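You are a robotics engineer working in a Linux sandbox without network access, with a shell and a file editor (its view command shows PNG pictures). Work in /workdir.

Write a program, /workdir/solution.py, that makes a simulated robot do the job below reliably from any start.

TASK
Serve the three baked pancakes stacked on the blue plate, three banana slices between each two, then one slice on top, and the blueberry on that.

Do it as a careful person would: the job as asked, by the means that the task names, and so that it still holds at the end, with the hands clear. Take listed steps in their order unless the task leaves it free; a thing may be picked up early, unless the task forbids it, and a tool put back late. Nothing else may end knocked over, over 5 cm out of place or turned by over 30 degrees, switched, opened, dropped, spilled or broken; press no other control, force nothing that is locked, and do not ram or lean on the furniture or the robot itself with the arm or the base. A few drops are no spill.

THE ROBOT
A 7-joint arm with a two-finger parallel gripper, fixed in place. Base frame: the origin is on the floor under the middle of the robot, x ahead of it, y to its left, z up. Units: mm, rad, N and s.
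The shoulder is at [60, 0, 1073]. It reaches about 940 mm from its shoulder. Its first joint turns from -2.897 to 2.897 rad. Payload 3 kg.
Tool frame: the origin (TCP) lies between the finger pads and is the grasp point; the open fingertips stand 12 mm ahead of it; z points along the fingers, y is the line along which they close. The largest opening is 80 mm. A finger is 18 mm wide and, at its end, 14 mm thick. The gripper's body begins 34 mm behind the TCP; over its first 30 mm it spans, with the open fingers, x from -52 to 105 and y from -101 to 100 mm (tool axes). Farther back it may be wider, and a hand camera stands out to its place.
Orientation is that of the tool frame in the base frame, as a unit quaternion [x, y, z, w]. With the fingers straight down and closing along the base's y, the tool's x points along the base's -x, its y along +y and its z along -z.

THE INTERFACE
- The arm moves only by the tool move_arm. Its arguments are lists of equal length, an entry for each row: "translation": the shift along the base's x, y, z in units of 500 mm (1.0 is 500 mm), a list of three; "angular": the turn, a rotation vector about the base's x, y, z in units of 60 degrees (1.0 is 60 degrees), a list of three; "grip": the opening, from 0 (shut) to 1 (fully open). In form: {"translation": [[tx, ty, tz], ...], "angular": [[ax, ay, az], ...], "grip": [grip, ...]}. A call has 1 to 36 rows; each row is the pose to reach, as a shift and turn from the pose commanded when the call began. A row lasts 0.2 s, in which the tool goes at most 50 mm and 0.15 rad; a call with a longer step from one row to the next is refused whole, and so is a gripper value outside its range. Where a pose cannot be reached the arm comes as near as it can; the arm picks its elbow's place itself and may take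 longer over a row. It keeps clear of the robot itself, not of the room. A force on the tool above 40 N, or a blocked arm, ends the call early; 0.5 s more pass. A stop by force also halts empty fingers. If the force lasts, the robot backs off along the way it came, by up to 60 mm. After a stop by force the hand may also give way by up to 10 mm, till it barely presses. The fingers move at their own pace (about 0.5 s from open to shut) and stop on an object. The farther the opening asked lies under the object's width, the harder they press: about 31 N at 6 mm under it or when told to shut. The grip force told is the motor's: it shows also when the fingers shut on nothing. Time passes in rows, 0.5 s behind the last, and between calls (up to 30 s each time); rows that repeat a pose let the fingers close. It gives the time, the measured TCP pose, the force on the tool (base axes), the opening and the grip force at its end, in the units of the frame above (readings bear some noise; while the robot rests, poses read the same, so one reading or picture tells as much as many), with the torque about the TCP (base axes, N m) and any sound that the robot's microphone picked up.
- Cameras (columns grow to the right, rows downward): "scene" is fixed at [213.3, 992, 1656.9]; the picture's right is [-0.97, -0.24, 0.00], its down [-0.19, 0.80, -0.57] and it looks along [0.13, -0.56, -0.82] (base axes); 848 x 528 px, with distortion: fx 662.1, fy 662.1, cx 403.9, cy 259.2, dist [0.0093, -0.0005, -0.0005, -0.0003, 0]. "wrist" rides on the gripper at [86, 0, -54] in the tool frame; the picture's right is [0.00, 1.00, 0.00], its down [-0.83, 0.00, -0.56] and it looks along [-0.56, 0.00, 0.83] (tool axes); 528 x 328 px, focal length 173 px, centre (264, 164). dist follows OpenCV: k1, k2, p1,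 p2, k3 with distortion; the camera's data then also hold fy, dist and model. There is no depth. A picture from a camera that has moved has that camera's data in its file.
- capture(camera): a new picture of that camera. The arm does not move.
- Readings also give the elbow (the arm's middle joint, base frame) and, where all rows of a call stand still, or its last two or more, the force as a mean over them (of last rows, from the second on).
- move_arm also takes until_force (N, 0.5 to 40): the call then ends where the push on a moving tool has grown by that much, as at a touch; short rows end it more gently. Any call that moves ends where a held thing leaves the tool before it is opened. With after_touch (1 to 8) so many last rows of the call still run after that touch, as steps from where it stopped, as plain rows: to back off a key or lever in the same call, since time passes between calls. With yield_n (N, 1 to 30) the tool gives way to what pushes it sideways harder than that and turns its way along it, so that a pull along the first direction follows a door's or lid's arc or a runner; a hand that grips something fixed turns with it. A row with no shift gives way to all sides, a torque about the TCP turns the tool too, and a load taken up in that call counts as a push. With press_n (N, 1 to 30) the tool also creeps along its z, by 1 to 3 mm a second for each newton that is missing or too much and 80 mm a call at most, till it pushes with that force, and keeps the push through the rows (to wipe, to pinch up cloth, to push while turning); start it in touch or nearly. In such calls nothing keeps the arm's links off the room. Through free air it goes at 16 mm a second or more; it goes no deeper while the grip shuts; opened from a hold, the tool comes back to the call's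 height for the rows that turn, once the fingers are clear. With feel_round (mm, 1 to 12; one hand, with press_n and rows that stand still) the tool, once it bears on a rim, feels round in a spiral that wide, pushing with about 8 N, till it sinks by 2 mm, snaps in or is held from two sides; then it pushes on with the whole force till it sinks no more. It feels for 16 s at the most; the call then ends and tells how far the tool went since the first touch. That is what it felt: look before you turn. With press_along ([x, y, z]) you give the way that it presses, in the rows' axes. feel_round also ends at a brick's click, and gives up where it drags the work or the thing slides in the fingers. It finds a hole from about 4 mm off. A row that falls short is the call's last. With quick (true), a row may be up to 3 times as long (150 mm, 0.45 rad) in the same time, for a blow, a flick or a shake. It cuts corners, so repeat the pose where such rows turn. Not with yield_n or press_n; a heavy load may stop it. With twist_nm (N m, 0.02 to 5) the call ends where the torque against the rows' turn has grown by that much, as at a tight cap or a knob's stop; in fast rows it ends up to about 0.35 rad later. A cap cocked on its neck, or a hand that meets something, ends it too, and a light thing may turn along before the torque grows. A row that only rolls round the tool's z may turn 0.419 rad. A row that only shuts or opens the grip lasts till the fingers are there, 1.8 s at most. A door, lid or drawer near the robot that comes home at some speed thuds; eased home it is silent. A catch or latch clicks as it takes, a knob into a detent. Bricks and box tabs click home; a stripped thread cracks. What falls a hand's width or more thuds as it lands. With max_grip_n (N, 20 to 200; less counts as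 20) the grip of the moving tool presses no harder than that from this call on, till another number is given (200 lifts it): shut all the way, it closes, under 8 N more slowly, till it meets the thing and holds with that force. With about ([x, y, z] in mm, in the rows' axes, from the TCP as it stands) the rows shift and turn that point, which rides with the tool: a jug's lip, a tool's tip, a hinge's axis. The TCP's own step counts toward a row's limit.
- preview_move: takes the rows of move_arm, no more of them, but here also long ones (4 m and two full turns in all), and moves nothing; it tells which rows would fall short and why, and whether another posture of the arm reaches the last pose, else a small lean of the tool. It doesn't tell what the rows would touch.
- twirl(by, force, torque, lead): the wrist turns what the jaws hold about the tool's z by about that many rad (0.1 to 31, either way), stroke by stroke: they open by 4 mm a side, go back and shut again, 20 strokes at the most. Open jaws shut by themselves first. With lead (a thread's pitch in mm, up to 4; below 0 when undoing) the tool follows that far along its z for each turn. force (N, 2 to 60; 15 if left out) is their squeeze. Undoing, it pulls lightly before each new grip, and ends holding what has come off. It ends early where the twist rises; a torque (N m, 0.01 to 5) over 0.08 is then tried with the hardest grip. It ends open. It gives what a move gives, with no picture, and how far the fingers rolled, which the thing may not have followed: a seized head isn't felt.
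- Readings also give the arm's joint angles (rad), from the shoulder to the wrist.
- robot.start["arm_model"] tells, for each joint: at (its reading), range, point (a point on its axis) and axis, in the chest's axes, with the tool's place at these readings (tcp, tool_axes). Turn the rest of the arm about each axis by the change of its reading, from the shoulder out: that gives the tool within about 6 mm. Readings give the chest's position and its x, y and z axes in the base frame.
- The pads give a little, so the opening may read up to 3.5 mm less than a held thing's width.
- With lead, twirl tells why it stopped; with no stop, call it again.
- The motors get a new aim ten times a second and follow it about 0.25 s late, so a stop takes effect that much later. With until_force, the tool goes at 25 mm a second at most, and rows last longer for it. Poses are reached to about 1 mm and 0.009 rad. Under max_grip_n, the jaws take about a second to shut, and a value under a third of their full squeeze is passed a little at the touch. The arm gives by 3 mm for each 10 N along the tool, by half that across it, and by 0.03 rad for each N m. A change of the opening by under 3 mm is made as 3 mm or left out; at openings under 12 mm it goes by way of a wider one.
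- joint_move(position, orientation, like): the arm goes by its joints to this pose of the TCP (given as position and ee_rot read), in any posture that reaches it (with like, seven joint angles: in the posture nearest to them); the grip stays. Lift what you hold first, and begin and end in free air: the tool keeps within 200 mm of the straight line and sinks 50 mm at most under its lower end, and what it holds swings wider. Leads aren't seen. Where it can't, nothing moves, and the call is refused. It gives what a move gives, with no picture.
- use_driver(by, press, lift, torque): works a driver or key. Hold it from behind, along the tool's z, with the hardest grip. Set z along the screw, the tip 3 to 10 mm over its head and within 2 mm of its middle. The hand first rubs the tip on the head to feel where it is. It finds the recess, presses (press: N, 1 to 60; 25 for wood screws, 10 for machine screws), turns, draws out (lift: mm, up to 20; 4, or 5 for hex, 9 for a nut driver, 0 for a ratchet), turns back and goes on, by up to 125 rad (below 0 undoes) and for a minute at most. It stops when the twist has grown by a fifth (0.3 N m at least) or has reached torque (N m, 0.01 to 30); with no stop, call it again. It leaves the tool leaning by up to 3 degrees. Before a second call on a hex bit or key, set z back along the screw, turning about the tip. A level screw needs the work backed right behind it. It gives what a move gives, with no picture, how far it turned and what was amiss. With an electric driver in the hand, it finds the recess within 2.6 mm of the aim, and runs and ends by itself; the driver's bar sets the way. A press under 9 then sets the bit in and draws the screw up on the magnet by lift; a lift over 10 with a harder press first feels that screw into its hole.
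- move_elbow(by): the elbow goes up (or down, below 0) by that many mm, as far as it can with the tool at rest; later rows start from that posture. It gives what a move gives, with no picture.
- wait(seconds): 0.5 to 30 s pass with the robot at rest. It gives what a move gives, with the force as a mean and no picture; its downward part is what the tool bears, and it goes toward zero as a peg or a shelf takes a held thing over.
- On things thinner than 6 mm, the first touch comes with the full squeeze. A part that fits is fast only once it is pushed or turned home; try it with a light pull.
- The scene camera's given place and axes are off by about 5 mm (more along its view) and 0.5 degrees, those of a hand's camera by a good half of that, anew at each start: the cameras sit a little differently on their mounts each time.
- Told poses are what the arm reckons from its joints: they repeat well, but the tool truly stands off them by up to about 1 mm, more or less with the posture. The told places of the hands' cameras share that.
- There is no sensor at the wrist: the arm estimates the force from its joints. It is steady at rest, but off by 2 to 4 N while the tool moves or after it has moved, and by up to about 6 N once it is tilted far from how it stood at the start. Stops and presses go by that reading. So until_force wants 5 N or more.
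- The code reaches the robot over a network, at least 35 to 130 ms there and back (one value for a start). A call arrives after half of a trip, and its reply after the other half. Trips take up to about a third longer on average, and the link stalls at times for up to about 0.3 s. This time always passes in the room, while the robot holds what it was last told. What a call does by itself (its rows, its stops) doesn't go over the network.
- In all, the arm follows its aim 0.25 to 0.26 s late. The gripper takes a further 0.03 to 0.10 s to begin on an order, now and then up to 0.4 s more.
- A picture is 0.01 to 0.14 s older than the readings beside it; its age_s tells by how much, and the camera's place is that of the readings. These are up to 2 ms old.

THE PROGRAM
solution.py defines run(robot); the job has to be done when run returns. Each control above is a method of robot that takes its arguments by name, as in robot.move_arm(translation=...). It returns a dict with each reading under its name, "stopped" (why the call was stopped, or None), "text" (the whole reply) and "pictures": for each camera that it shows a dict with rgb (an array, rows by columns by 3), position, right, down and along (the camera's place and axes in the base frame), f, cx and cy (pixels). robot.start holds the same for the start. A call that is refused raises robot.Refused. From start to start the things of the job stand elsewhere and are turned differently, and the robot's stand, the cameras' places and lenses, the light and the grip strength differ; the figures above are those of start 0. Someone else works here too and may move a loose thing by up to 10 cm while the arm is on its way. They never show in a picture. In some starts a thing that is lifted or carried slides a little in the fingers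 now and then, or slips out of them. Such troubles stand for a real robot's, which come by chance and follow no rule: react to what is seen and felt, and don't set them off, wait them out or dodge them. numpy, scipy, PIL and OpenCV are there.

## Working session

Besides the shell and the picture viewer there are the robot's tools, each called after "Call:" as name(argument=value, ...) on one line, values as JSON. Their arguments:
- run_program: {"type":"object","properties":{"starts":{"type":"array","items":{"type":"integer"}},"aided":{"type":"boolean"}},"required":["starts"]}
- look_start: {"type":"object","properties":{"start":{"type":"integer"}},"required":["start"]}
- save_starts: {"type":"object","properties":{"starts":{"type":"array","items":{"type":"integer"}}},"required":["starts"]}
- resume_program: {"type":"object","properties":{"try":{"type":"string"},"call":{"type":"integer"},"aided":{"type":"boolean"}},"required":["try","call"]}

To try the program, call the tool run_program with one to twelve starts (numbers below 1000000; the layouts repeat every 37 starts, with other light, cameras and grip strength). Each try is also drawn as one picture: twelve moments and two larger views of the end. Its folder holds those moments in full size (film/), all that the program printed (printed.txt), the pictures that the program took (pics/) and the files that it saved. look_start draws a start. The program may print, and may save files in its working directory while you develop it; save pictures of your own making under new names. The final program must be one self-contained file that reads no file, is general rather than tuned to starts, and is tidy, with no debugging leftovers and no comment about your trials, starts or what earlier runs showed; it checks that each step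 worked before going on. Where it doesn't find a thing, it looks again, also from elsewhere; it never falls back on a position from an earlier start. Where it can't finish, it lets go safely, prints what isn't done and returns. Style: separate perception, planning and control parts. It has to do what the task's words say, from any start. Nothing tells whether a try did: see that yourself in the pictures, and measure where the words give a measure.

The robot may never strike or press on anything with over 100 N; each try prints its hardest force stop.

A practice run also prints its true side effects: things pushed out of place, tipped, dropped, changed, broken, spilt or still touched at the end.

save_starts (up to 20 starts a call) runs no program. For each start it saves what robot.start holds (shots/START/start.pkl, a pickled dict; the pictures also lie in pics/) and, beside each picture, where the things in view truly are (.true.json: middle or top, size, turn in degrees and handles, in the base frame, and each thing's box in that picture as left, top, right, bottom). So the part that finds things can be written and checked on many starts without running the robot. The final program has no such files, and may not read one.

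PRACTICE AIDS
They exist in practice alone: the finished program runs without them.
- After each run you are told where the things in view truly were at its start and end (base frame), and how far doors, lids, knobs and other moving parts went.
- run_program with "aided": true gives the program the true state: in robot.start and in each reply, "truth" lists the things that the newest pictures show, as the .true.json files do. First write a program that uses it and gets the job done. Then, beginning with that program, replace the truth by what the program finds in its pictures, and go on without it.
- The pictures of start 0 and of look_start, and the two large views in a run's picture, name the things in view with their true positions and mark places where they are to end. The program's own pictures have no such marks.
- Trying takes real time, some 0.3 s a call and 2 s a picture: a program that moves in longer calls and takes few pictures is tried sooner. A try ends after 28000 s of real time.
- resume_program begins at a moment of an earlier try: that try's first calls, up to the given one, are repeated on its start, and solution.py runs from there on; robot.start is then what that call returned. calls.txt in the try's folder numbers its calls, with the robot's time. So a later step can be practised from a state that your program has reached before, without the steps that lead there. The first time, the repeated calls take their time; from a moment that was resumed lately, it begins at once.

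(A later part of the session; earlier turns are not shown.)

```bash
cd /workdir && ls && ls dev | head -80 && wc -l src/*.py && cat dev/mk.sh && cat src/a_base.py
```

```text
dev
pics
runs
shots
solution.py
src
start0
_res.py
a.png
aid1.py
b.png
b_see_v1.py
calls.py
e1.py
e2.py
e3.py
ed.py
fault.py
lay.py
lib0.py
lib1.py
lib2.py
lib3.py
m.py
mk.sh
mounts.pkl
moved.py
res.py
rk.py
sheet.py
solution_036.py
spy.py
src_035
src_042
src_046
src_048
sum.py
t1.py
t10.py
t11.py
t12.py
t13.py
t14.py
t15.py
t16.py
t17.py
t18.py
t19.py
t2.py
t20.py
t3.py
t4.py
t5.py
t6.py
t7.py
t8.py
t9.py
v1.py
v2.py
v3.py
x1.py
x2.py
  110 src/a_base.py
  359 src/b_see.py
  501 src/c_plan.py
  137 src/d_arm.py
  514 src/e_job.py
 1621 total
#!/bin/sh
cd /workdir; cat src/a_base.py src/b_see.py src/c_plan.py src/d_arm.py src/e_job.py "$@" > solution.py; python -m pyflakes solution.py 2>/dev/null || python -c "import ast;ast.parse(open('/workdir/solution.py').read())"
"""Stacks three pancakes on the blue plate, with banana slices between and a slice and a berry on top.

The parts: sizes and geometry, perception, planning, control, and the job that ties them together.
Lengths are in mm and angles in rad; places are in the robot's base frame unless said otherwise.
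"""
from collections import namedtuple
from dataclasses import dataclass, field, replace
from itertools import product

import cv2
import numpy as np
from scipy.optimize import least_squares
from scipy.spatial.transform import Rotation

# ======================================================================================
# Sizes and geometry
# ======================================================================================

DEG = np.pi / 180
UP = np.array([0.0, 0.0, 1.0])

TABLE_Z = 760.0
BOARD_Z = 772.0
RACK_Z = 815.0
RACK_HALF = np.array([88.0, 97.0])
WIRES, WIRE_GAP, WIRE_Z = 13, 170 / 12, 813.5
CROSS_BAR_Y, CROSS_BAR_Z = 94.5, 809.5
PLATE_R = 110.0
PLATE_FLOOR_Z, PLATE_RIM_Z = 766.0, 780.0
PLATE_PROFILE = ((66.0, 82.0, PLATE_R), (PLATE_FLOOR_Z, 777.0, PLATE_RIM_Z))    # radii, heights
PANCAKE_R, PANCAKE_H = 52.0, 12.0
RIM_R = PANCAKE_H / 2                   # a pancake's rim is half round
FLAT_R = PANCAKE_R - RIM_R
SLICE_R, SLICE_H = 15.8, 15.0
BERRY_R, BERRY_H = 8.6, 13.0

OPEN = 80.0
PAD_BACK, PAD_TIP, PAD_HALF = -3.5, 12.4, 9.0       # a finger pad's extent along the tool's z and x
PAD_LENGTH, FINGER_THICK = PAD_TIP - PAD_BACK, 14.0

Pose = namedtuple("Pose", "p R opening")
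Rect = namedtuple("Rect", "xy yaw half")
Hold = namedtuple("Hold", "middle normal side opening")     # a held pancake, in the tool frame


def unit(v):
    return np.asarray(v, float) / np.linalg.norm(v)


def cross(a, b):
    return np.array([a[1] * b[2] - a[2] * b[1], a[2] * b[0] - a[0] * b[2], a[0] * b[1] - a[1] * b[0]])


def heading(azimuth):
    return np.array([np.cos(azimuth), np.sin(azimuth), 0.0])


def azimuth_of(v):
    return np.arctan2(v[1], v[0])


def wrap(angle):
    return (angle + np.pi) % (2 * np.pi) - np.pi


def at_height(xy, z):
    return np.array([xy[0], xy[1], z], float)


def apart(a, b):
    """The distance between two places, seen from above."""
    return float(np.hypot(a[0] - b[0], a[1] - b[1]))


def rotation(vector):
    return cv2.Rodrigues(np.asarray(vector, float))[0]


def turn_between(first, second):
    return Rotation.from_matrix(second @ first.T).as_rotvec()


def dip(azimuth, angle):
    """The rotation that tips the level direction at this azimuth downward."""
    return rotation(heading(azimuth + np.pi / 2) * angle)


def shifted(pose, by):
    return pose._replace(p=pose.p + by)


def lattice(xs, ys, zs):
    return np.stack(np.meshgrid(xs, ys, zs), axis=-1).reshape(-1, 3).astype(float)


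def ring(count):
    angles = np.arange(count) * 2 * np.pi / count
    return np.column_stack([np.cos(angles), np.sin(angles), np.zeros(count)])


def placed(points, pose):
    return points @ pose.R.T + pose.p


def outside(rect, points):
    """How far points lie outside a rectangle, seen from above; negative inside."""
    c, s = np.cos(rect.yaw), np.sin(rect.yaw)
    over = np.abs((points[..., :2] - rect.xy) @ np.array([[c, -s], [s, c]])) - rect.half
    return np.linalg.norm(np.maximum(over, 0), axis=-1) + np.minimum(over.max(axis=-1), 0)
```

```bash
cd /workdir && cat src/b_see.py
```

```text
# ======================================================================================
# Perception
# ======================================================================================

# A kind of thing: its middle lies so high over its underside, and its shape is points on its surface about that middle.
# It shows in the layer of its colour, and is looked for where its window layer is set.
Kind = namedtuple("Kind", "name radius height shape colour window", defaults=["open"])
Sighting = namedtuple("Sighting", "middle seen matched")    # the shares of its outline in view and found


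def rounded(flat, across, tall, count):
    """Points on a round thing whose rim is half an ellipse."""
    return np.vstack([ring(count) * (flat + across * np.cos(a)) + UP * tall * np.sin(a) for a in np.linspace(-80, 80, 9) * DEG])


PANCAKE = Kind("pancake", PANCAKE_R, RIM_R, rounded(FLAT_R, RIM_R, RIM_R, 48), "baked")
# A held pancake stands before the fingers and shows edge on, which blunts its ends.
HELD_PANCAKE = PANCAKE._replace(window="whole", shape=rounded(FLAT_R - 1.3, RIM_R, RIM_R, 48))
PLATE = Kind("plate", PLATE_R, PLATE_RIM_Z - 1 - TABLE_Z, ring(96) * PLATE_R, "blue")
SLICE = Kind("slice", SLICE_R, SLICE_H, np.vstack([ring(32) * SLICE_R - UP * drop for drop in (0.5, SLICE_H - 0.5)]), "banana")
BERRY = Kind("berry", BERRY_R, BERRY_H / 2, rounded(0.0, BERRY_R, BERRY_H / 2, 24), "blue")


def ramp(values, low, high):
    return np.clip((values - low) / (high - low), 0, 1)


def softened(misses):
    """Misses as they count in a fit: large ones have little say."""
    return np.sign(misses) * np.sqrt(np.log1p(misses ** 2))


def grey_of(picture):
    """The colour that grey things have in this camera; most of the room is grey."""
    pixels = picture["rgb"].reshape(-1, 3) + 1.0
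    return np.median(pixels / pixels.mean(axis=1, keepdims=True), axis=0)


def axes_of(picture):
    return Rotation.from_matrix(np.column_stack([picture["right"], picture["down"], picture["along"]])).as_matrix()


class View:
    """A picture, split into colour layers, with the geometry of its camera."""

    def __init__(self, picture, grey, tool=None):
        self.told = np.array(picture["position"], float), axes_of(picture)
        self.position, self.axes = self.told
        self.focal = np.array([picture["f"], picture.get("fy", picture["f"])], float)
        self.centre = np.array([picture["cx"], picture["cy"]], float) - 0.5
        self.distortion = np.array(picture.get("dist", np.zeros(5)), float)
        self.tool = tool
        red, green, blue = cv2.split(cv2.GaussianBlur((picture["rgb"] / grey).astype(np.float32), (0, 0), 0.7))
        light = (red + green + blue) / 3
        warmth = (red + green) / 2 - blue
        warm, pale = warmth / (light + 5), (2 * green - red - blue) / (light + 5)
        glint = ramp(light / min(np.median(light), 115), 1.4, 2.1)      # a slice's wet top may shine white
        self.layers = dict(gleam=np.log(light + 10), shades=cv2.merge([light / 2, warmth, red - green]),
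                           baked=ramp(warm, 0.10, 0.22), toast=ramp(warm, 0.45, 0.6), blue=ramp(-warm, 0.08, 0.22),
                           banana=ramp(pale + 0.14 * glint, 0.05, 0.10), wood=ramp(warm, 0.2, 0.28) * ramp(-warm, -0.6, -0.5),
                           whole=np.ones_like(light), open=np.ones_like(light), bare=ramp(-warm, -0.2, -0.12))

    def mounted(self, error):
        """Allows for how the camera sits on its mount (a shift and a turn), and blanks out the hand."""
        self.position, self.axes = self.remounted(error)
        for part in hand_parts(self.tool.opening):
            corners = cv2.convexHull(np.round(self.project(placed(part, self.tool))).astype(np.int32))
            for mask in ("open", "bare"):
                cv2.fillConvexPoly(self.layers[mask], corners, 0)
        return self

    def remounted(self, error):
        position, axes = self.told
        return position + axes @ error[:3], axes @ rotation(error[3:])

    def project(self, points, camera=None):
        position, axes = camera or (self.position, self.axes)
        local = (points - position) @ axes
        flat = np.clip(local[..., :2] / np.maximum(local[..., 2:], 1e-3), -4, 4)
        k1, k2, p1, p2, k3 = self.distortion
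        x, y = flat[..., 0], flat[..., 1]
        r2 = np.minimum(x * x + y * y, 2.0)
        radial = 1 + r2 * (k1 + r2 * (k2 + r2 * k3))
        bent = np.stack([x * radial + 2 * p1 * x * y + p2 * (r2 + 2 * x * x),
                         y * radial + 2 * p2 * x * y + p1 * (r2 + 2 * y * y)], axis=-1)
        return bent * self.focal + self.centre

    def sample(self, layer, pixels):
        """A layer's values at a two-dimensional array of pixels; zero outside the picture."""
        return cv2.remap(self.layers[layer], pixels.astype(np.float32), None, cv2.INTER_LINEAR)

    def pixel_size(self, place):
        """How many millimetres a pixel covers at this place."""
        return max((place - self.position) @ self.axes[:, 2], 1.0) / self.focal[0]

    def from_above(self, around, reach, cell, *layers):
        """Places on a level grid round a point, and these layers as they show there."""
        steps = np.arange(-int(reach / cell), int(reach / cell) + 1) * cell
        places = around + np.stack(np.meshgrid(steps, steps, [0.0]), axis=-1)[:, :, 0]
        pixels = self.project(places)
        return places, *[self.sample(layer, pixels) for layer in layers]


def hand_parts(opening):
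    """Convex parts of the hand that the wrist camera sees, in the tool frame."""
    pad = lattice([-10.5, 10.5], [0, 16], [PAD_TIP + 1, PAD_BACK - 2]) + [0, opening / 2, 0]
    link = np.vstack([lattice([-11, 11], [6, 18], [PAD_BACK]), lattice([-14, 14], [8, 30], [-22, -36])]) + [0, opening / 2, 0]
    return [pad, link, pad * [1, -1, 1], link * [1, -1, 1], lattice([-30, 28], [-110, 110], [-34, -40])]


# ---- finding round things roughly

def ring_kernel(inner, outer, cell):
    steps = np.arange(-int(outer / cell), int(outer / cell) + 1) * cell
    radius = np.hypot(steps, steps[:, None])
    kernel = ((radius >= inner) & (radius <= outer)).astype(np.float32)
    return kernel / kernel.sum()


def ring_mean(layer, visible, inner, outer, cell):
    """A layer's mean in a ring round each cell; what can't be seen draws it toward one half."""
    kernel = ring_kernel(inner, outer, cell)
    share = cv2.filter2D(visible, -1, kernel, borderType=cv2.BORDER_CONSTANT)
    doubt = np.maximum(0.6 - share, 0)
    return (cv2.filter2D(layer * visible, -1, kernel, borderType=cv2.BORDER_CONSTANT) + doubt / 2) / (share + doubt)


def candidates(view, kind, around, reach, least=0.55):
    """Places at the height of this point where a patch of the thing's colour and size shows, the best first."""
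    size, cell = kind.radius, max(kind.radius / 14, 1.0)
    places, visible, colour, toast = view.from_above(around, reach + 1.6 * size, cell, "open", kind.colour, "toast")
    inner = 0.6 * size if kind is PLATE else 0.0
    rim = (1.1 * size, 1.3 * size) if size > 30 else (1.3 * size, 1.7 * size)
    score = ring_mean(colour, visible, inner, 0.9 * size, cell) - ring_mean(colour, visible, *rim, cell)
    if kind is PANCAKE:
        score *= ramp(ring_mean(toast, visible, 0, 0.75 * size, cell), 0.1, 0.3)
    score[np.linalg.norm(places - around, axis=-1) > reach] = 0
    found = []
    while score.max() > least:
        best = places.reshape(-1, 3)[score.argmax()]
        found.append(best)
        score[np.linalg.norm(places - best, axis=-1) < 1.5 * size] = 0
    return found


# ---- fitting outlines

def outline(view, points):
    """Evenly spaced points on the outline that a convex shape shows, and the outward directions in the picture."""
    pixels = view.project(points)
    hull = cv2.convexHull(pixels.astype(np.float32), returnPoints=False).ravel()
    hull = np.r_[hull, hull[0]]
    sides = np.diff(pixels[hull], axis=0)
    marks = np.r_[0, np.cumsum(np.linalg.norm(sides, axis=1))]
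    along = np.linspace(0, marks[-1], int(np.clip(marks[-1] / 2.5, 24, 160)), endpoint=False)
    k = np.searchsorted(marks, along, side="right") - 1
    t = ((along - marks[k]) / (marks[k + 1] - marks[k]))[:, None]
    outward = np.column_stack([sides[k, 1], -sides[k, 0]]) / (marks[k + 1] - marks[k])[:, None]
    return points[hull[k]] * (1 - t) + points[hull[k + 1]] * t, outward


def edges(view, kind, points, outward, span):
    """For each outline point: the nearby pixel where the thing ends, whether one shows, and whether it is in view."""
    steps = np.arange(-2 * round(span) - 6, 2 * round(span) + 7) / 2
    start = view.project(points)
    pixels = start[:, None] + outward[:, None] * steps[:, None]
    shades, colour, visible = (view.sample(layer, pixels) for layer in ("shades", kind.colour, kind.window))
    fall = np.linalg.norm(shades[:, 3:-7] - shades[:, 7:-3], axis=-1)
    score = fall * (colour[:, :-10] - colour[:, 10:]) * (np.minimum(visible[:, 1:-9], visible[:, 9:-1]) > 0.99)
    rows, best = np.arange(len(points)), 1 + score[:, 1:-1].argmax(axis=1)
    before, peak, after = fall[rows, best - 1], fall[rows, best], fall[rows, best + 1]
    offset = steps[best + 5] + np.clip((after - before) / np.maximum(4 * (2 * peak - before - after), 1e-3), -0.25, 0.25)
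    in_view = visible[:, len(steps) // 2 - 4:len(steps) // 2 + 5].min(axis=1) > 0.99
    return start + outward * offset[:, None], score[rows, best] > 2, in_view


def fit_outline(view, kind, place, doubts, span):
    """The values for which place(values, points) best matches the picture, with the shares of outline seen and found.

    The values start at zero; each has its doubt. The last one, added here, lets the outline swell a little.
    """
    values, doubts = np.zeros(len(doubts) + 1), np.r_[doubts, 0.5]
    size = view.pixel_size(place(values[:-1], np.zeros(3)))
    slack = 0.6 + 1.0 / size
    for reach in (max(span / size, 3), max(span / size / 2, 3), slack + 1.5):
        points, outward = outline(view, place(values[:-1], kind.shape))
        origin = place(values[:-1], np.zeros(3))
        local = (points - origin) @ (place(values[:-1], np.eye(3)) - origin).T
        pixels, found, in_view = edges(view, kind, points, outward, reach)

        def misses(values):
            return np.sum((view.project(place(values[:-1], local)) - pixels) * outward, axis=1) + values[-1]

        def costs(values):
            return np.r_[softened(misses(values)[found] / slack), values / doubts]

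        values = least_squares(costs, values, x_scale=doubts, max_nfev=15).x
    matched = found & (np.abs(misses(values)) < slack + 0.5)
    return values[:-1], in_view.mean(), matched.mean()


def sight(view, kind, guess, span=8.0, height_doubt=0.01):
    """The best match for an upright thing near the guessed middle."""
    shift, seen, matched = fit_outline(view, kind, lambda shift, points: guess + shift + points, [span, span, height_doubt], span)
    return Sighting(guess + shift, seen, matched)


def convincing(sighting, least=0.35, share=0.65):
    """Whether at least so much of the whole outline was found, and this share of the part in view."""
    return sighting.matched >= max(least, share * sighting.seen)


def find(view, kind, around, reach, share=0.65, height_doubt=0.01):
    """The middles of all things of a kind that show within reach of this point and at its height, the nearest first."""
    sightings = [sight(view, kind, guess, 3 + kind.radius / 8, height_doubt) for guess in candidates(view, kind, around, reach)]
    middles = [sighting.middle for sighting in sightings if convincing(sighting, share=share)]
    return sorted((middle for middle in middles if apart(middle, around) < reach), key=lambda middle: apart(middle, around))


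def find_loose(view, kind, around, reach, ground):
    """Like find, for pieces of fruit that lie at whatever height ground(place) gives."""
    found = []
    for guess in candidates(view, kind, at_height(around, BOARD_Z + kind.height), reach):
        for _ in range(2):
            guess = view.position + (guess - view.position) * (
                (view.position[2] - ground(guess) - kind.height) / (view.position[2] - guess[2]))
        sighting = sight(view, kind, guess, 5.0)
        if convincing(sighting):
            found.append(sighting.middle)
    return found


def fit_hold(view, hold):
    """How well a held pancake's outline matches the picture, and the hold near this one for which it does best."""
    across = unit(cross(hold.normal, [0, 0, 1.0]))
    frame = np.column_stack([across, cross(hold.normal, across), hold.normal])

    def tilted(values):
        return frame @ rotation([values[3], values[4], 0.0])

    def place(values, points):
        return placed(points @ tilted(values).T + hold.middle + values[:3], view.tool)

    values, _, matched = fit_outline(view, HELD_PANCAKE, place, [0.8, 3.0, 4.0, 4 * DEG, 4 * DEG], 6.0)
    filled = share_of(view, "banana", place(values, ring(48) * 0.7 * PANCAKE_R)) > 0.75
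    return matched * filled, hold._replace(middle=hold.middle + values[:3], normal=tilted(values)[:, 2])


def see_hold(view, hold):
    """How a pancake hangs in the jaws, given how it was thought to before it slid or drooped; None if none shows."""
    guesses = [hold._replace(middle=hold.middle + [0, 0, slid], normal=rotation([droop, 0.0, 0.0]) @ hold.normal)
               for slid, droop in product((0, 5, 10, -5), (0, 6 * DEG, -6 * DEG))]
    matched, seen = max((fit_hold(view, guess) for guess in guesses), key=lambda option: option[0])
    return seen if matched > 0.4 else None


def share_of(view, colour, points):
    """How much of this colour shows at these points."""
    return float(np.mean(view.sample(colour, view.project(points[None]))))


def shows_at(view, kind, middle):
    """Whether a piece of fruit shows by its colour with its middle about here."""
    return share_of(view, kind.colour, middle + ring(12) * 0.4 * kind.radius) > 0.5


# ---- the rack and the board

def rough_rack(view, around):
    """The middle and turn of the patch of evenly spaced bright wires near this point; None if there is none."""
    around, reach = at_height(around, WIRE_Z), 230
    places, bare, gleam = view.from_above(around, reach, 1.0, "bare", "gleam")
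    bare = cv2.erode(np.float32(bare > 0.5), np.ones((7, 7)))
    ridges = (np.clip(gleam - cv2.GaussianBlur(gleam, (0, 0), 4), -0.15, 0.15) * bare)[::2, ::2].ravel()
    offsets = (places - around)[::2, ::2, :2].reshape(-1, 2)
    waves = {yaw: ridges @ np.exp(2j * np.pi * offsets @ heading(yaw)[:2] / WIRE_GAP) for yaw in np.arange(0, 180) * DEG}
    yaw = max(waves, key=lambda yaw: abs(waves[yaw]))
    xs = (np.arange(-16, 17) + np.angle(waves[yaw]) / (2 * np.pi)) * WIRE_GAP
    ys = np.arange(-reach, reach + 1.0)

    def along_wires(layer, beside):
        grid = np.stack(np.meshgrid(xs + beside, ys), axis=-1) @ rotation(UP * yaw)[:2, :2].T + reach
        return cv2.blur(cv2.remap(layer, np.float32(grid), None, cv2.INTER_LINEAR), (1, 3))

    shine = along_wires(gleam, 0) - np.maximum(along_wires(gleam, -5), along_wires(gleam, 5))
    evidence = (ramp(shine, 0.02, 0.12) - 0.3) * along_wires(bare, 0)
    scores = cv2.boxFilter(evidence, -1, (WIRES, int(2 * RACK_HALF[1]) - 1), normalize=False, borderType=cv2.BORDER_CONSTANT)
    row, column = np.unravel_index(scores.argmax(), scores.shape)
    if scores.max() < 100:
        return None
    return np.r_[(around + rotation(UP * yaw) @ [xs[column], ys[row], 0])[:2], yaw]


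def find_rack(view, around):
    """The rack near this point, placed by its wires, their ends and its two cross bars; None if it doesn't show."""
    wire_xs = (np.arange(WIRES) - WIRES // 2) * WIRE_GAP
    middles, wires = (lattice(wire_xs, ys, [WIRE_Z]) for ys in (np.arange(-84, 85, 3), np.arange(-95, 96)))
    bars = lattice(np.add.outer(wire_xs[:-1] + WIRE_GAP / 2, [-2, 0, 2]).ravel(), [-CROSS_BAR_Y, CROSS_BAR_Y], [CROSS_BAR_Z])

    def shine(pose, points, across, least=0.0):
        """How much brighter than their sides the visible ones of these points are, beyond the least."""
        local = points[:, None] + np.outer([-4, 0, 4], across)
        pixels = view.project(local @ rotation(UP * pose[2]).T + at_height(pose, 0))
        visible = view.sample("bare", pixels).min(axis=1) > 0.99
        return visible @ (np.tanh(view.sample("gleam", pixels) @ [-0.5, 1, -0.5] / 0.3) - least)

    rough = rough_rack(view, around)
    if rough is None:
        return None
    sideways = [rough + np.r_[heading(rough[2])[:2] * x, turn]
                for x, turn in product(np.arange(-2, 2.1, 0.5), np.arange(-2, 2.1, 0.2) * DEG)]
    pose = max(sideways, key=lambda pose: shine(pose, middles, [1, 0, 0]))
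    lengthways = [pose + heading(pose[2] + np.pi / 2) * y for y in np.arange(-12, 12.1, 0.5)]
    pose = max(lengthways, key=lambda pose: shine(pose, bars, [0, 1, 0]) + shine(pose, wires, [1, 0, 0], 0.3))
    return Rect(pose[:2], pose[2], RACK_HALF) if shine(pose, bars, [0, 1, 0]) > 6 else None


def same_rack(first, second):
    return apart(first.xy, second.xy) < 4 and abs(wrap(2 * (first.yaw - second.yaw))) < 6 * DEG


def find_board(view, around, reach=220):
    """The rectangle round the largest patch of wood near this point; None if there is none."""
    places, visible, wood, banana = view.from_above(at_height(around, BOARD_Z), reach, 2.0, "open", "wood", "banana")
    patch = cv2.morphologyEx((visible * wood * (1 - banana) > 0.5).astype(np.uint8), cv2.MORPH_OPEN, np.ones((5, 5)))
    count, labels, stats, _ = cv2.connectedComponentsWithStats(patch)
    if count < 2 or stats[1:, cv2.CC_STAT_AREA].max() < 3000:
        return None
    points = places[labels == 1 + stats[1:, cv2.CC_STAT_AREA].argmax()][:, :2].astype(np.float32)
    centre, size, angle = cv2.minAreaRect(points)
    return Rect(np.array(centre), angle * DEG, np.array(size) / 2 + 1)


# ---- the wrist camera's mount

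def mount_error(views, found, plate_view, plate):
    """How the wrist camera sits on its mount; None if the views don't agree.

    The slices found in several views have to fall together, and the plate, placed by its size, has to be on the table.
    """
    groups = [[middle for middles in found for middle in middles if apart(middle, first) < 25] for first in found[0]]
    groups = [group for group in groups if len(group) == len(views)]
    if len(groups) < 4:
        return None
    doubts = np.r_[3.0, 3.0, 5.0, [0.3 * DEG] * 3]
    pixels = np.array([view.project(middles) for view, middles in zip(views, np.swapaxes(groups, 0, 1))])
    means = np.mean(groups, axis=1)
    plate_in_view = (plate - plate_view.position) @ plate_view.axes

    def misses(values):
        middles = means + np.c_[values[6:].reshape(-1, 2), np.zeros(len(means))]
        position, axes = plate_view.remounted(values[:6])
        return np.r_[np.ravel([view.project(middles, view.remounted(values[:6])) for view in views] - pixels),
                     2 * ((position + axes @ plate_in_view)[2] - TABLE_Z - PLATE.height)]

    scales = np.r_[doubts, np.ones(2 * len(means))]
    values = least_squares(lambda values: np.r_[misses(values) / 0.6, values[:6] / doubts], 0 * scales, x_scale=scales).x
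    return values[:6] if np.std(misses(values)) < 1.2 and np.all(np.abs(values[:6]) < 5 * doubts) else None
```

```bash
cd /workdir && cat src/c_plan.py
```

```text
# ======================================================================================
# Planning
# ======================================================================================

SHOULDER = np.array([60.0, 0.0, 1073.0])
UPPER_ARM, FOREARM, FOREARM_KINK = 326.6, 392.8, 12.1 * DEG
WRIST_BACK, WRIST_ASIDE = 207.0, 88.0
TOOL_DOWN = np.diag([1.0, -1.0, -1.0])
CAMERA_AT = np.array([86.0, 0.0, -54.0])
LEVEL_VIEW = 30 * DEG   # at this lean of the hand, its camera looks about straight down

WEDGE = 12.5            # the least opening round a pancake: it hangs in the jaws by its weight, unsqueezed
LEAST_GAP, SAFE_GAP = 2.5, 4.5      # between the lower finger and the rack's frame
DEPTHS = np.arange(33.5, 43.6, 1.0)     # how far from a pancake's middle the pad's back edge may bear on it
LAY_DEPTH = 44.0        # from this depth, a pancake slides off the finger as it is let down
INSIDE_EDGE = 11.0      # a pancake is drawn out till its middle is this far inside the rack's edge
UNDER, DRAW_LIFT = 4.0, 7.0     # the finger goes in this far under a pancake, and rises this far to draw it out
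LEAST_PITCH = 21 * DEG  # at this, the hand clears the table with a finger under a pancake
SLIDE_IN = 40.0         # the level way along which the lower finger goes under a pancake
SLICE_RING = 32.0       # the slices of a layer lie on a circle of this radius
SLICE_TURNS = (0.0, 116 * DEG, -116 * DEG)

HAND = np.vstack([
    lattice(np.linspace(-31, 31, 6), np.linspace(-101, 101, 29), [-34]),         # body, toward the fingers
    lattice(np.linspace(-31, 31, 6), [-101, 101], np.linspace(-44, -104, 6)),    # body, both ends
    lattice([66, 86, 105], [-20, 0, 20], [-36, -60, -85]),                       # camera
    lattice([-52], [-20, 0, 20], [-36, -60, -85]),                               # plug
    *[52 * ring(12) + [0, 0, z] for z in (-115, -160, -205)]])                   # wrist
FINGER = np.vstack([
    lattice(np.linspace(-PAD_HALF, PAD_HALF, 4), [0, FINGER_THICK], [PAD_TIP, 4, PAD_BACK]),    # pad
    lattice(np.linspace(-PAD_HALF, PAD_HALF, 4), [27], [-16, -30])])                            # link


def best_first(options):
    """The choices from pairs of cost and choice, the cheapest first."""
    return [choice for _, choice in sorted(options, key=lambda option: option[0])]


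def finger(opening, sign):
    """Points on the finger at the tool's +y or -y."""
    return (FINGER + [0, opening / 2, 0]) * [1, sign, 1]


def fingers(opening):
    return np.vstack([finger(opening, 1), finger(opening, -1)])


@dataclass
class World:
    """Where things stand, as last seen."""
    plate: np.ndarray = None
    rack: Rect = None
    board: Rect = None
    pancakes: list = field(default_factory=list)    # the middles of those not yet served
    slices: list = field(default_factory=list)      # the tops of those not on the stack
    berry: np.ndarray = None
    stack: np.ndarray = None                        # the middle of the top pancake's upper face
    layer: list = field(default_factory=list)       # the tops of the slices on that face

    def heights(self, points, margin):
        """The height of what stands under each point, or within the margin of it."""
        xy = points[:, :2]
        radius = np.hypot(*(xy - self.plate[:2]).T) if self.plate is not None else np.inf
        z = np.where(radius < PLATE_R + margin, np.interp(radius + margin, *PLATE_PROFILE), TABLE_Z)
        for rect, top in ((self.board, BOARD_Z), (self.rack, RACK_Z)):
            if rect is not None:
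                z = np.where(outside(rect, xy) < margin, np.maximum(z, top), z)
        discs = [(middle + UP * RIM_R, PANCAKE_R) for middle in self.pancakes]
        discs += [(top, SLICE_R) for top in self.slices + self.layer]
        if self.stack is not None:
            discs.append((self.stack, PANCAKE_R))
        if self.berry is not None:
            discs.append((self.berry + UP * BERRY_H / 2, BERRY_R))
        (left, near), (right, far) = xy.min(axis=0) - margin, xy.max(axis=0) + margin
        for top, size in discs:
            if left - size < top[0] < right + size and near - size < top[1] < far + size:
                z = np.where(np.hypot(*(xy - top[:2]).T) < size + margin, np.maximum(z, top[2]), z)
        return z

    def room(self, points, margin=5.0):
        """The least height of these points over what stands under them."""
        return float(np.min(points[:, 2] - self.heights(points, margin)))

    def without(self, place):
        """The same, less the pancake or piece of fruit at this place."""
        def others(things):
            return [thing for thing in things if np.linalg.norm(thing - place) > 9]

        berry = self.berry if self.berry is not None and others([self.berry]) else None
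        return replace(self, pancakes=others(self.pancakes), slices=others(self.slices), layer=others(self.layer), berry=berry)

    def behind_stack(self, place, eye):
        """Whether the stack, with fruit on it, may stand between an eye and this place."""
        if self.stack is None:
            return False
        way = np.linspace(0, (self.stack[2] + SLICE_H + BERRY_H - place[2]) / (eye[2] - place[2]), 12)
        return min(apart(place + (eye - place) * t, self.stack) for t in way) < PANCAKE_R

    def ground(self, place):
        """The height at which a piece of fruit rests on the table, board or plate at this place."""
        if self.plate is not None and apart(place, self.plate) < PLATE_R:
            return np.mean(np.interp(apart(place, self.plate) + np.array([-12, 12]), *PLATE_PROFILE))
        return BOARD_Z if self.board is not None and outside(self.board, place) < 0 else TABLE_Z


# ---- the arm's reach

def posture(pose):
    """The span from shoulder to wrist with the arm stretched, and the wrist's twist, bend and roll with the elbow up."""
    along = pose.R[:, 2]
    flange = pose.p - WRIST_BACK * along - SHOULDER
    forearm, spans = unit(flange), []
    for folded in (0, 0, 1, 1, 1):
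        wrist = flange - WRIST_ASIDE * unit(forearm - along * (forearm @ along) + 1e-9)
        span = np.linalg.norm(wrist)
        corner = np.arccos(np.clip((span ** 2 + FOREARM ** 2 - UPPER_ARM ** 2) / (2 * span * FOREARM), -1, 1))
        slope = np.arcsin(wrist[2] / span) - folded * corner - FOREARM_KINK
        forearm, spans = heading(azimuth_of(wrist)) * np.cos(slope) + UP * np.sin(slope), spans + [span]
    hinge = unit(cross(forearm, along))
    twist = np.arccos(np.clip(hinge @ heading(azimuth_of(wrist) + np.pi / 2), -1, 1))
    roll = np.arctan2(cross(hinge, pose.R[:, 0]) @ along, hinge @ pose.R[:, 0])
    return spans[2], twist, np.arccos(forearm @ along), wrap(roll + 135 * DEG)


def ease(pose):
    """How far the arm stays from its limits at this pose: about in rad, negative beyond them."""
    span, twist, bend, roll = posture(pose)
    return min((UPPER_ARM + FOREARM - 3 - span) / 70, (span - 230) / 100, 2.25 - twist, bend - 0.25, 2.7 - abs(roll))


def bearing(place):
    return azimuth_of(np.asarray(place)[:2] - SHOULDER[:2])


def upright(spin, lean=0.0):
    """Fingers down and the camera toward this azimuth; with lean, the fingers point that way too."""
    return dip(spin, -lean) @ rotation(UP * spin) @ TOOL_DOWN


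def slanted(azimuth, pitch, side):
    """The jaws one over the other and tipped down toward the azimuth; the camera is left (side 1) or right (-1)."""
    along, closing = heading(azimuth), UP * side
    return dip(azimuth, pitch) @ np.column_stack([cross(closing, along), closing, along])


# ---- ways through the air

def to_polar(pose):
    """Reach, bearing, height, spin, two tilts and opening; the spin is counted as the last joint can wind it."""
    axis = cross(-UP, pose.R[:, 2])
    tilt = axis / max(np.linalg.norm(axis), 1e-9) * np.arccos(np.clip(-pose.R[2, 2], -1, 1))
    turn = bearing(pose.p)
    spin = turn + 220 * DEG + wrap(azimuth_of(rotation(-tilt) @ pose.R[:, 0]) - turn - 220 * DEG)
    return np.r_[apart(pose.p, SHOULDER), turn, pose.p[2], spin, (rotation(-UP * spin) @ tilt)[:2], pose.opening]


def from_polar(state):
    reach, turn, z, spin, tilt_x, tilt_y, opening = state
    return Pose(at_height(SHOULDER + reach * heading(turn), z),
                rotation(UP * spin) @ rotation([tilt_x, tilt_y, 0.0]) @ TOOL_DOWN, opening)


def route(start, goal, world, load=None, margin=22.0):
    """Legs that lead up, across over everything on the table, and down. The load is given in the tool frame.

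    An empty hand hangs straight down for a long spin, and the arm draws in where it would be stretched.
    """
    first, last = to_polar(start), to_polar(goal)
    t = np.linspace(0, 1, 21)[:, None]
    states = first + (last - first) * t
    if load is None:
        power = 1 + 2 * max(0.0, abs(last[3] - first[3]) - 0.5)
        states[:, 4:6] = first[4:6] * (1 - t) ** power + last[4:6] * t ** power
    spans = np.maximum(680, np.maximum(posture(start)[0] - 150 * t, posture(goal)[0] - 150 * (1 - t)))[:, 0]
    for _ in range(2):
        cruise = 0.0
        for pose in map(from_polar, states):
            parts = [HAND, fingers(pose.opening)] + ([] if load is None else [load])
            cruise = max(cruise, pose.p[2] + margin - world.room(placed(np.vstack(parts), pose), margin))
        states[:, 2] = np.maximum(states[:, 2], cruise)
        for state, span in zip(states[1:-1], spans[1:-1]):
            state[0] -= max(0.0, posture(from_polar(state))[0] - span)
    way = [from_polar(state) for state in states]
    return [way[:1], way[1:], [goal]]


def view_poses(target, distance, behind, near_spin, spin_weight):
    """Poses from which the wrist camera looks down on the target, the handiest first.

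    The camera stands so far behind the target that this shows clear of the fingers. If it must, it stands nearer the
    robot, and leans so as to keep the target at that height in the picture.
    """
    options = []
    for turn, tilt, nearer in product(np.arange(110, 351, 30) * DEG, np.array([0, -12, 12, 22]) * DEG, (0, 45, 90)):
        spin = bearing(target) + turn
        R = upright(spin, LEVEL_VIEW + tilt)
        pose = Pose(target + UP * distance - heading(spin) * behind - heading(bearing(target)) * nearer - R @ CAMERA_AT, R, OPEN)
        astray = np.arctan2(behind + nearer * np.cos(turn), distance) - np.arctan2(behind, distance) - tilt
        if ease(pose) > 0.05:
            options.append((spin_weight * abs(spin - near_spin) - 4 * min(ease(pose), 0.35) + 8 * abs(astray) + nearer / 40, pose))
    return best_first(options)


# ---- pancakes

Grip = namedtuple("Grip", "azimuth pitch side ahead aside cost")    # ahead, aside: the middle, from the pad's back edge
Scoop = namedtuple("Scoop", "front under lifting")
Laying = namedtuple("Laying", "above touch lowering leaving")


def pad_pose(edge, R, side, opening):
    """The pose that has the middle of the lower pad's back edge at this place."""
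    return Pose(edge + R[:, 1] * side * opening / 2 - R[:, 2] * PAD_BACK, R, opening)


def tipped(middle, offset, azimuth, tilt):
    """Where a point of a pancake's underside goes as the pancake is tipped toward the azimuth, rolling on its rim."""
    ahead = heading(azimuth)
    return middle + ahead * (FLAT_R + RIM_R * tilt) + dip(azimuth, tilt) @ (offset - ahead * FLAT_R - UP * RIM_R)


def pose_under(middle, grip):
    """The pose with the lower finger under a pancake's overhang."""
    edge = middle - rotation(UP * grip.azimuth) @ [grip.ahead, grip.aside, RIM_R + UNDER]
    return pad_pose(edge, slanted(grip.azimuth, grip.pitch, grip.side), grip.side, OPEN)


def scoop(middle, grip):
    """The pose in front of an overhanging pancake, that with a finger under it, and those that start to tip it up.

    The finger follows the pancake's arc. As it rises the hand gains room and flattens out, since a steep pancake slides.
    Shutting the jaws at the last pose tips the pancake on until it is a little steeper than the pads.
    """
    offset, under = -rotation(UP * grip.azimuth) @ [grip.ahead, grip.aside, 0.0], pose_under(middle, grip)
    flattest = LEAST_PITCH + 0.4 * (grip.pitch - LEAST_PITCH)
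    rise = tipped(middle, offset, grip.azimuth, flattest + 3 * DEG)[2] - (middle[2] - RIM_R)
    last = np.arcsin(max(2.0, rise - (OPEN - WEDGE) / 2 * np.cos(flattest)) / (FLAT_R + grip.ahead))
    lifting = [pad_pose(tipped(middle, offset, grip.azimuth, last * t),
                        slanted(grip.azimuth, grip.pitch + (flattest - grip.pitch) * t, grip.side), grip.side, OPEN)
               for t in np.linspace(0, 1, int(np.ceil(last / (2 * DEG))) + 1)]
    return Scoop(shifted(under, -heading(grip.azimuth) * SLIDE_IN), under, lifting)


def depth_of(grip):
    """How far from the pancake's middle the pad's back edge bears on it."""
    return np.hypot(grip.ahead, max(0.0, abs(grip.aside) - PAD_HALF))


def finger_gap(middle, grip, rack, to_draw):
    """How far the lower finger stays from the rack's frame; for drawing a pancake out, its tip may reach under it."""
    _, under, lifting = scoop(middle, grip)
    if to_draw:
        points = placed(finger(OPEN, -grip.side), shifted(under, UP * DRAW_LIFT))
        return float(np.min(outside(rack, points) + np.clip(RACK_Z - 3 - points[:, 2], 0, 2.5)))
    poses = [under, *lifting] + [lifting[-1]._replace(opening=OPEN - shut) for shut in (6, 12, 24)]
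    points = np.vstack([placed(finger(pose.opening, -grip.side), pose) for pose in poses])
    return float(outside(rack, points[points[:, 2] < RACK_Z + 1]).min())


def grips(middle, world, azimuths=None, to_draw=True):
    """The ways to get a finger under a pancake on the rack, the safest first."""
    sites = []
    for depth, aside in product(DEPTHS, np.arange(-36.0, 37, 3)):
        beside = max(0.0, abs(aside) - PAD_HALF)
        cost = 0.4 * depth + 0.8 * max(0.0, depth - 41.5) + beside / 3.5 + abs(aside) / 20
        sites.append((cost, np.sqrt(depth ** 2 - beside ** 2), aside))
    sites = np.array(sites)
    corners = lattice([0, PAD_LENGTH - 3], [-PAD_HALF, 0, PAD_HALF], [0]) - np.c_[sites[:, 1:], np.zeros(len(sites))][:, None]
    found = []
    for azimuth in bearing(middle) + np.r_[-110:-14:5, 15:111:5] * DEG if azimuths is None else azimuths:
        side = 1 if wrap(azimuth - bearing(middle)) > 0 else -1
        gaps = outside(world.rack, middle + corners @ rotation(UP * azimuth).T).min(axis=1)
        order = np.argsort(sites[:, 0] - 1.5 * np.minimum(gaps, SAFE_GAP + 0.5))
        for cost, ahead, aside in sites[order[gaps[order] > LEAST_GAP - 1][:10 if azimuths is None else 50]]:
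            found.append(least_pitch(middle, Grip(azimuth, 0.0, side, ahead, aside, cost), world, to_draw))
    return sorted(filter(None, found), key=lambda grip: grip.cost)


def least_pitch(middle, grip, world, to_draw):
    """The grip with the least pitch at which the hand clears everything, and its cost; None if there is none."""
    rest = replace(world.without(middle), rack=None)
    for pitch in np.arange(LEAST_PITCH, 50 * DEG, 2 * DEG):
        grip = grip._replace(pitch=pitch)
        if world.room(placed(HAND, pose_under(middle, grip)), 3.0) < 4:
            continue
        front, under, lifting = scoop(middle, grip)
        freedom = min(ease(front), ease(under), ease(lifting[-1]))
        if freedom < -0.25:
            return None
        slide = [shifted(front, (under.p - front.p) * t) for t in (0, 0.25, 0.5, 0.75, 1)]
        hand = np.vstack([placed(HAND, pose) for pose in slide + [lifting[len(lifting) // 2], lifting[-1]]])
        lower = np.vstack([placed(finger(OPEN, -grip.side), pose) for pose in slide])
        if freedom > 0 and min(world.room(hand, 3.0), rest.room(lower)) > 4:
            gap = finger_gap(middle, grip, world.rack, to_draw)
            cost = grip.cost + pitch / (6 * DEG) - 1.5 * min(gap, SAFE_GAP) - 12 * min(freedom, 0.25)
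            return grip._replace(cost=cost) if gap >= LEAST_GAP else None
    return None


def next_pancake(world):
    """Of the pancakes that can be gripped now, the one that would be hardest to get beside a full stack, and its grips."""
    full = replace(world, stack=at_height(world.plate, PLATE_FLOOR_Z + 2 * (PANCAKE_H + SLICE_H)))
    for middle in sorted(world.pancakes, key=lambda middle: -min([grip.cost for grip in grips(middle, full)], default=np.inf)):
        ways = grips(middle, world)
        if ways:
            return middle, ways
    return None, []


def draw_way(middle, grip, rack):
    """How a pancake can be drawn farther over the rack's edge by the finger under it."""
    back = -heading(grip.azimuth + np.arctan2(grip.aside - np.clip(grip.aside, -PAD_HALF, PAD_HALF), grip.ahead))
    return back * max([length for length in range(1, 19) if outside(rack, middle + back * length) < -INSIDE_EDGE], default=0)


def expected_hold(grip):
    """How a pancake hangs in the jaws after this grip."""
    R = slanted(0.0, 0.0, grip.side)
    droop = dip(np.arctan2(grip.aside, grip.ahead), 7 * DEG)
    return Hold(R.T @ droop @ [grip.ahead, grip.aside, 0] + [0, 0, PAD_BACK], R.T @ droop @ UP, grip.side, WEDGE + 0.5)


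def held_points(hold):
    """Points round a held pancake's rim, in the tool frame."""
    across = unit(cross(hold.normal, [0, 0, 1.0]))
    circle = ring(16) @ np.array([across, cross(hold.normal, across), hold.normal]) * PANCAKE_R
    return np.vstack([hold.middle + circle + hold.normal * side for side in (-RIM_R, RIM_R)])


def on_pad(hold, least_depth=0.0):
    """Where a held pancake's middle is, ahead and to the left of the pad's back edge, once that bears no deeper than this."""
    aside = hold.side * hold.middle[0]
    beside = max(0.0, abs(aside) - PAD_HALF)
    return np.array([max(hold.middle[2] - PAD_BACK, np.sqrt(max(0.0, least_depth ** 2 - beside ** 2))), aside, 0.0])


def tipping_skew(hold):
    """On open jaws a pancake tips away from the pad's nearest corner: this far left of where the fingers point."""
    ahead, aside, _ = on_pad(hold, LAY_DEPTH)
    return np.arctan2(aside - np.clip(aside, -PAD_HALF, PAD_HALF), ahead)


def slide_on(hold, world):
    """How far a pancake slides ahead, off the finger, while it is let down; farther on the smooth plate than on slices."""
    return (9.0 if world.layer else 15.5) - 0.7 * (on_pad(hold, LAY_DEPTH)[0] - LAY_DEPTH)


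def next_seat(world):
    """Where the middle of the next pancake's underside is to lie."""
    return at_height(world.plate, PLATE_FLOOR_Z) if world.stack is None else world.stack + UP * SLICE_H


def laying(hold, azimuth, world):
    """Poses that set a held pancake's far rim down and then lower its near side on the opening jaws.

    While the pancake is still steep, the finger draws back to near its rim; later it would drag the pancake along.
    """
    side, ahead, seat = hold.side, heading(azimuth), next_seat(world)
    floor = PLATE_FLOOR_Z if world.stack is None else world.stack[2]
    middle = seat + UP * RIM_R - heading(azimuth + 1.3 * tipping_skew(hold) - side * 6 * DEG) * slide_on(hold, world)
    held, offset = (-rotation(UP * azimuth) @ on_pad(hold, depth) for depth in (0.0, LAY_DEPTH))

    def clear(*poses):
        return world.room(np.vstack([placed(HAND, pose) for pose in poses])) > 4

    for pitch in np.arange(33, 60) * DEG:
        R = slanted(azimuth, pitch, side)
        normal = R @ hold.normal
        lowest = hold.middle + FLAT_R * R.T @ unit(normal * normal[2] - UP)
        place = tipped(middle, UP * RIM_R, azimuth_of(normal), np.arccos(normal[2])) - R @ hold.middle
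        touch = Pose(at_height(place, middle[2] - (R @ lowest)[2] - 1.5), R, hold.opening)
        if clear(touch):
            break
    else:
        return None

    def finger_clear(pose):
        ground = replace(world, layer=[])
        return shifted(pose, UP * max(0.0, 2.5 - ground.room(placed(finger(pose.opening, -side), pose), 2.0)))

    first_tilt, last_tilt = pitch, np.arcsin((floor + 22 - seat[2]) / (FLAT_R - offset @ ahead))
    lowering = [pad_pose(tipped(middle, held + (offset - held) * t, azimuth, pitch), R, side, hold.opening + 5)
                for t in np.linspace(0, 1, 4)]
    for t in np.linspace(0, 1, 11)[1:]:
        edge = tipped(middle, offset, azimuth, first_tilt + (last_tilt - first_tilt) * t)
        opening = min(OPEN, hold.opening + 5 + 85 * t)
        for pitch in np.arange(pitch - 2 * DEG, 80 * DEG, DEG / 2):
            pose = finger_clear(pad_pose(edge, slanted(azimuth, pitch, side), side, opening))
            if pitch > (20 + 36 * t) * DEG and clear(pose, shifted(pose, -ahead * 12 + UP * 4)):
                break
        else:
            return None
        lowering.append(pose)
    back = -heading(azimuth + tipping_skew(hold))
    leaving = [finger_clear(shifted(pose, back * way + UP * way / 3)) for way in (5, 10, 15, 20)]
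    if not clear(*leaving):
        return None
    return Laying(shifted(touch, UP * 16), touch, lowering, leaving + [shifted(leaving[-1], UP * 50 + back * 12)])


def lay_azimuths(hold, world):
    """The directions from which a pancake can be laid, the safest first; on slices, the finger needs a gap between two."""
    turn = bearing(world.plate)
    if world.layer:
        angles = np.sort([azimuth_of(top - world.stack) for top in world.layer])
        widths = np.diff(np.r_[angles, angles[0] + 2 * np.pi])
        trials = [(abs(off) / (8 * DEG) - 4 * width, angle + width / 2 + np.pi - tipping_skew(hold) / 2 + off)
                  for angle, width in zip(angles, widths) for off in np.arange(-10, 11, 5) * DEG]
    else:
        trials = [(0.0, turn + hold.side * off) for off in np.arange(20, 111, 10) * DEG]
    options = []
    for cost, azimuth in trials:
        plan = laying(hold, azimuth, world) if 0 < hold.side * wrap(azimuth - turn) < 140 * DEG else None
        if plan is not None:
            freedom = min(ease(pose) for pose in (shifted(plan.above, UP * 60), plan.above, plan.lowering[-1], plan.leaving[-1]))
            steepness = -plan.touch.R[2, 2] - plan.lowering[-1].R[2, 2]
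            if freedom > 0:
                options.append((cost + 4 * steepness - min(freedom, 0.6), azimuth))
    return best_first(options)


def pushing(middle, way, world):
    """Poses at which the shut fingers push a pancake by its rim along this way; None if the hand has no room."""
    ahead, rest = unit(way), replace(world.without(middle), stack=None, layer=[])
    ground = World(plate=world.plate)
    options = []
    for quarter, lean in product(range(4), np.arange(-40, 41, 10) * DEG):
        R = upright(azimuth_of(way) + quarter * np.pi / 2, lean)
        points = fingers(0.0) @ R.T
        tips = points[points[:, 2] < points[:, 2].min() + RIM_R]
        front = tips[tips @ ahead > (tips @ ahead).max() - 1].mean(axis=0)
        touch = at_height(middle - ahead * PANCAKE_R - front, middle[2] - RIM_R + 2.5 - tips[:, 2].min())
        places = [touch + ahead * length for length in np.linspace(-8, np.linalg.norm(way), 8)]
        lifts = [max(0.0, 2 - ground.room(points + place, 0.0)) for place in places]
        poses = [Pose(place + UP * lift, R, 0.0) for place, lift in zip(places, lifts)]
        freedom = min(ease(pose) for pose in (shifted(poses[0], UP * 40), poses[0], poses[-1]))
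        if freedom > 0.02 and world.room(placed(fingers(0.0), poses[0]), 2.0) > 1 and all(
                world.room(placed(HAND, pose)) > 4 and rest.room(placed(fingers(0.0), pose), 1.0) > 1 for pose in poses):
            options.append((abs(lean) + np.mean(lifts) + (quarter == 2) - 2 * min(freedom, 0.3), poses))
    return best_first(options)[0] if options else None


def way_to_edge(world):
    """A pancake on the rack, and the shortest way to push it to where it can be gripped; None if there is none."""
    options = []
    for middle, turn in product(world.pancakes, np.arange(0, 360, 22.5) * DEG):
        path = middle + np.outer(np.arange(6, 200, 3), heading(world.rack.yaw + turn))
        path = path[:1 + max(np.flatnonzero(outside(world.rack, path) < -2 * INSIDE_EDGE), default=-1)]
        others = world.without(middle).pancakes
        if len(path) and all(apart(place, other) > 2 * PANCAKE_R for place, other in product(path, others)):
            options.append((len(path), (middle, path[-1], others)))
    for middle, goal, others in best_first(options):
        if pushing(middle, goal - middle, world) and grips(goal, replace(world, pancakes=others + [goal])):
            return middle, goal - middle
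    return None


# ---- fruit

Stance = namedtuple("Stance", "lean short higher")      # in a tight place the pads stop short of the middle, or higher


def slice_seats(world):
    """Where the three slices go on the top pancake, counted from its middle, so that the next one can be laid on them."""
    side = next((grip.side for grip in next_pancake(world)[1]), -1)
    hold = expected_hold(Grip(0.0, 0.0, side, 36.0, 0.0, 0.0))
    azimuths = lay_azimuths(hold, replace(world, layer=[])) or [bearing(world.plate) + hold.side * 70 * DEG]
    return [heading(azimuths[0] + turn) * SLICE_RING for turn in SLICE_TURNS]


def fruit_pose(foot, stance, spin, opening):
    """The pose with the pads on either side of a piece of fruit whose underside has its middle at the foot."""
    R = upright(spin, stance.lean)
    pad_middle = (PAD_TIP + PAD_BACK) / 2
    height = 2.0 + stance.higher + PAD_HALF * np.sin(stance.lean) + (PAD_TIP - pad_middle) * np.cos(stance.lean)
    return Pose(foot + UP * height - heading(spin) * stance.short - R[:, 2] * pad_middle, R, opening)


def fruit_grip(foot, seat, opening, world, liked):
    """How the hand stands to a piece of fruit, and its spins for taking it and setting it down; None if it has no room.

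    Where there is a choice, the camera stands at the liked turn from straight outward.
    """
    def best_spin(place, stance):
        options = [(np.inf, None)]
        for turn in np.arange(-235, 6, 15) * DEG:
            pose = fruit_pose(place, stance, bearing(place) + turn, opening)
            if world.room(placed(fingers(opening), pose), 2.0) > -1 and world.room(placed(HAND, pose)) > 4 and ease(pose) > 0.02:
                options.append((0.02 * abs(turn - liked) + 0.1 * stance.lean - min(ease(pose), 0.3), bearing(place) + turn))
        return min(options, key=lambda option: option[0])

    for short, higher in product((0.0, 6.0), (0.0, 4.0)):
        options = []
        for stance in (Stance(lean, short, higher) for lean in np.arange(0, 45, 4) * DEG):
            (take_cost, take), (put_cost, put) = best_spin(foot, stance), best_spin(seat, stance)
            if take is not None and put is not None:
                options.append((take_cost + put_cost, (stance, take, put)))
        if options:
            return best_first(options)[0]
    return None
```

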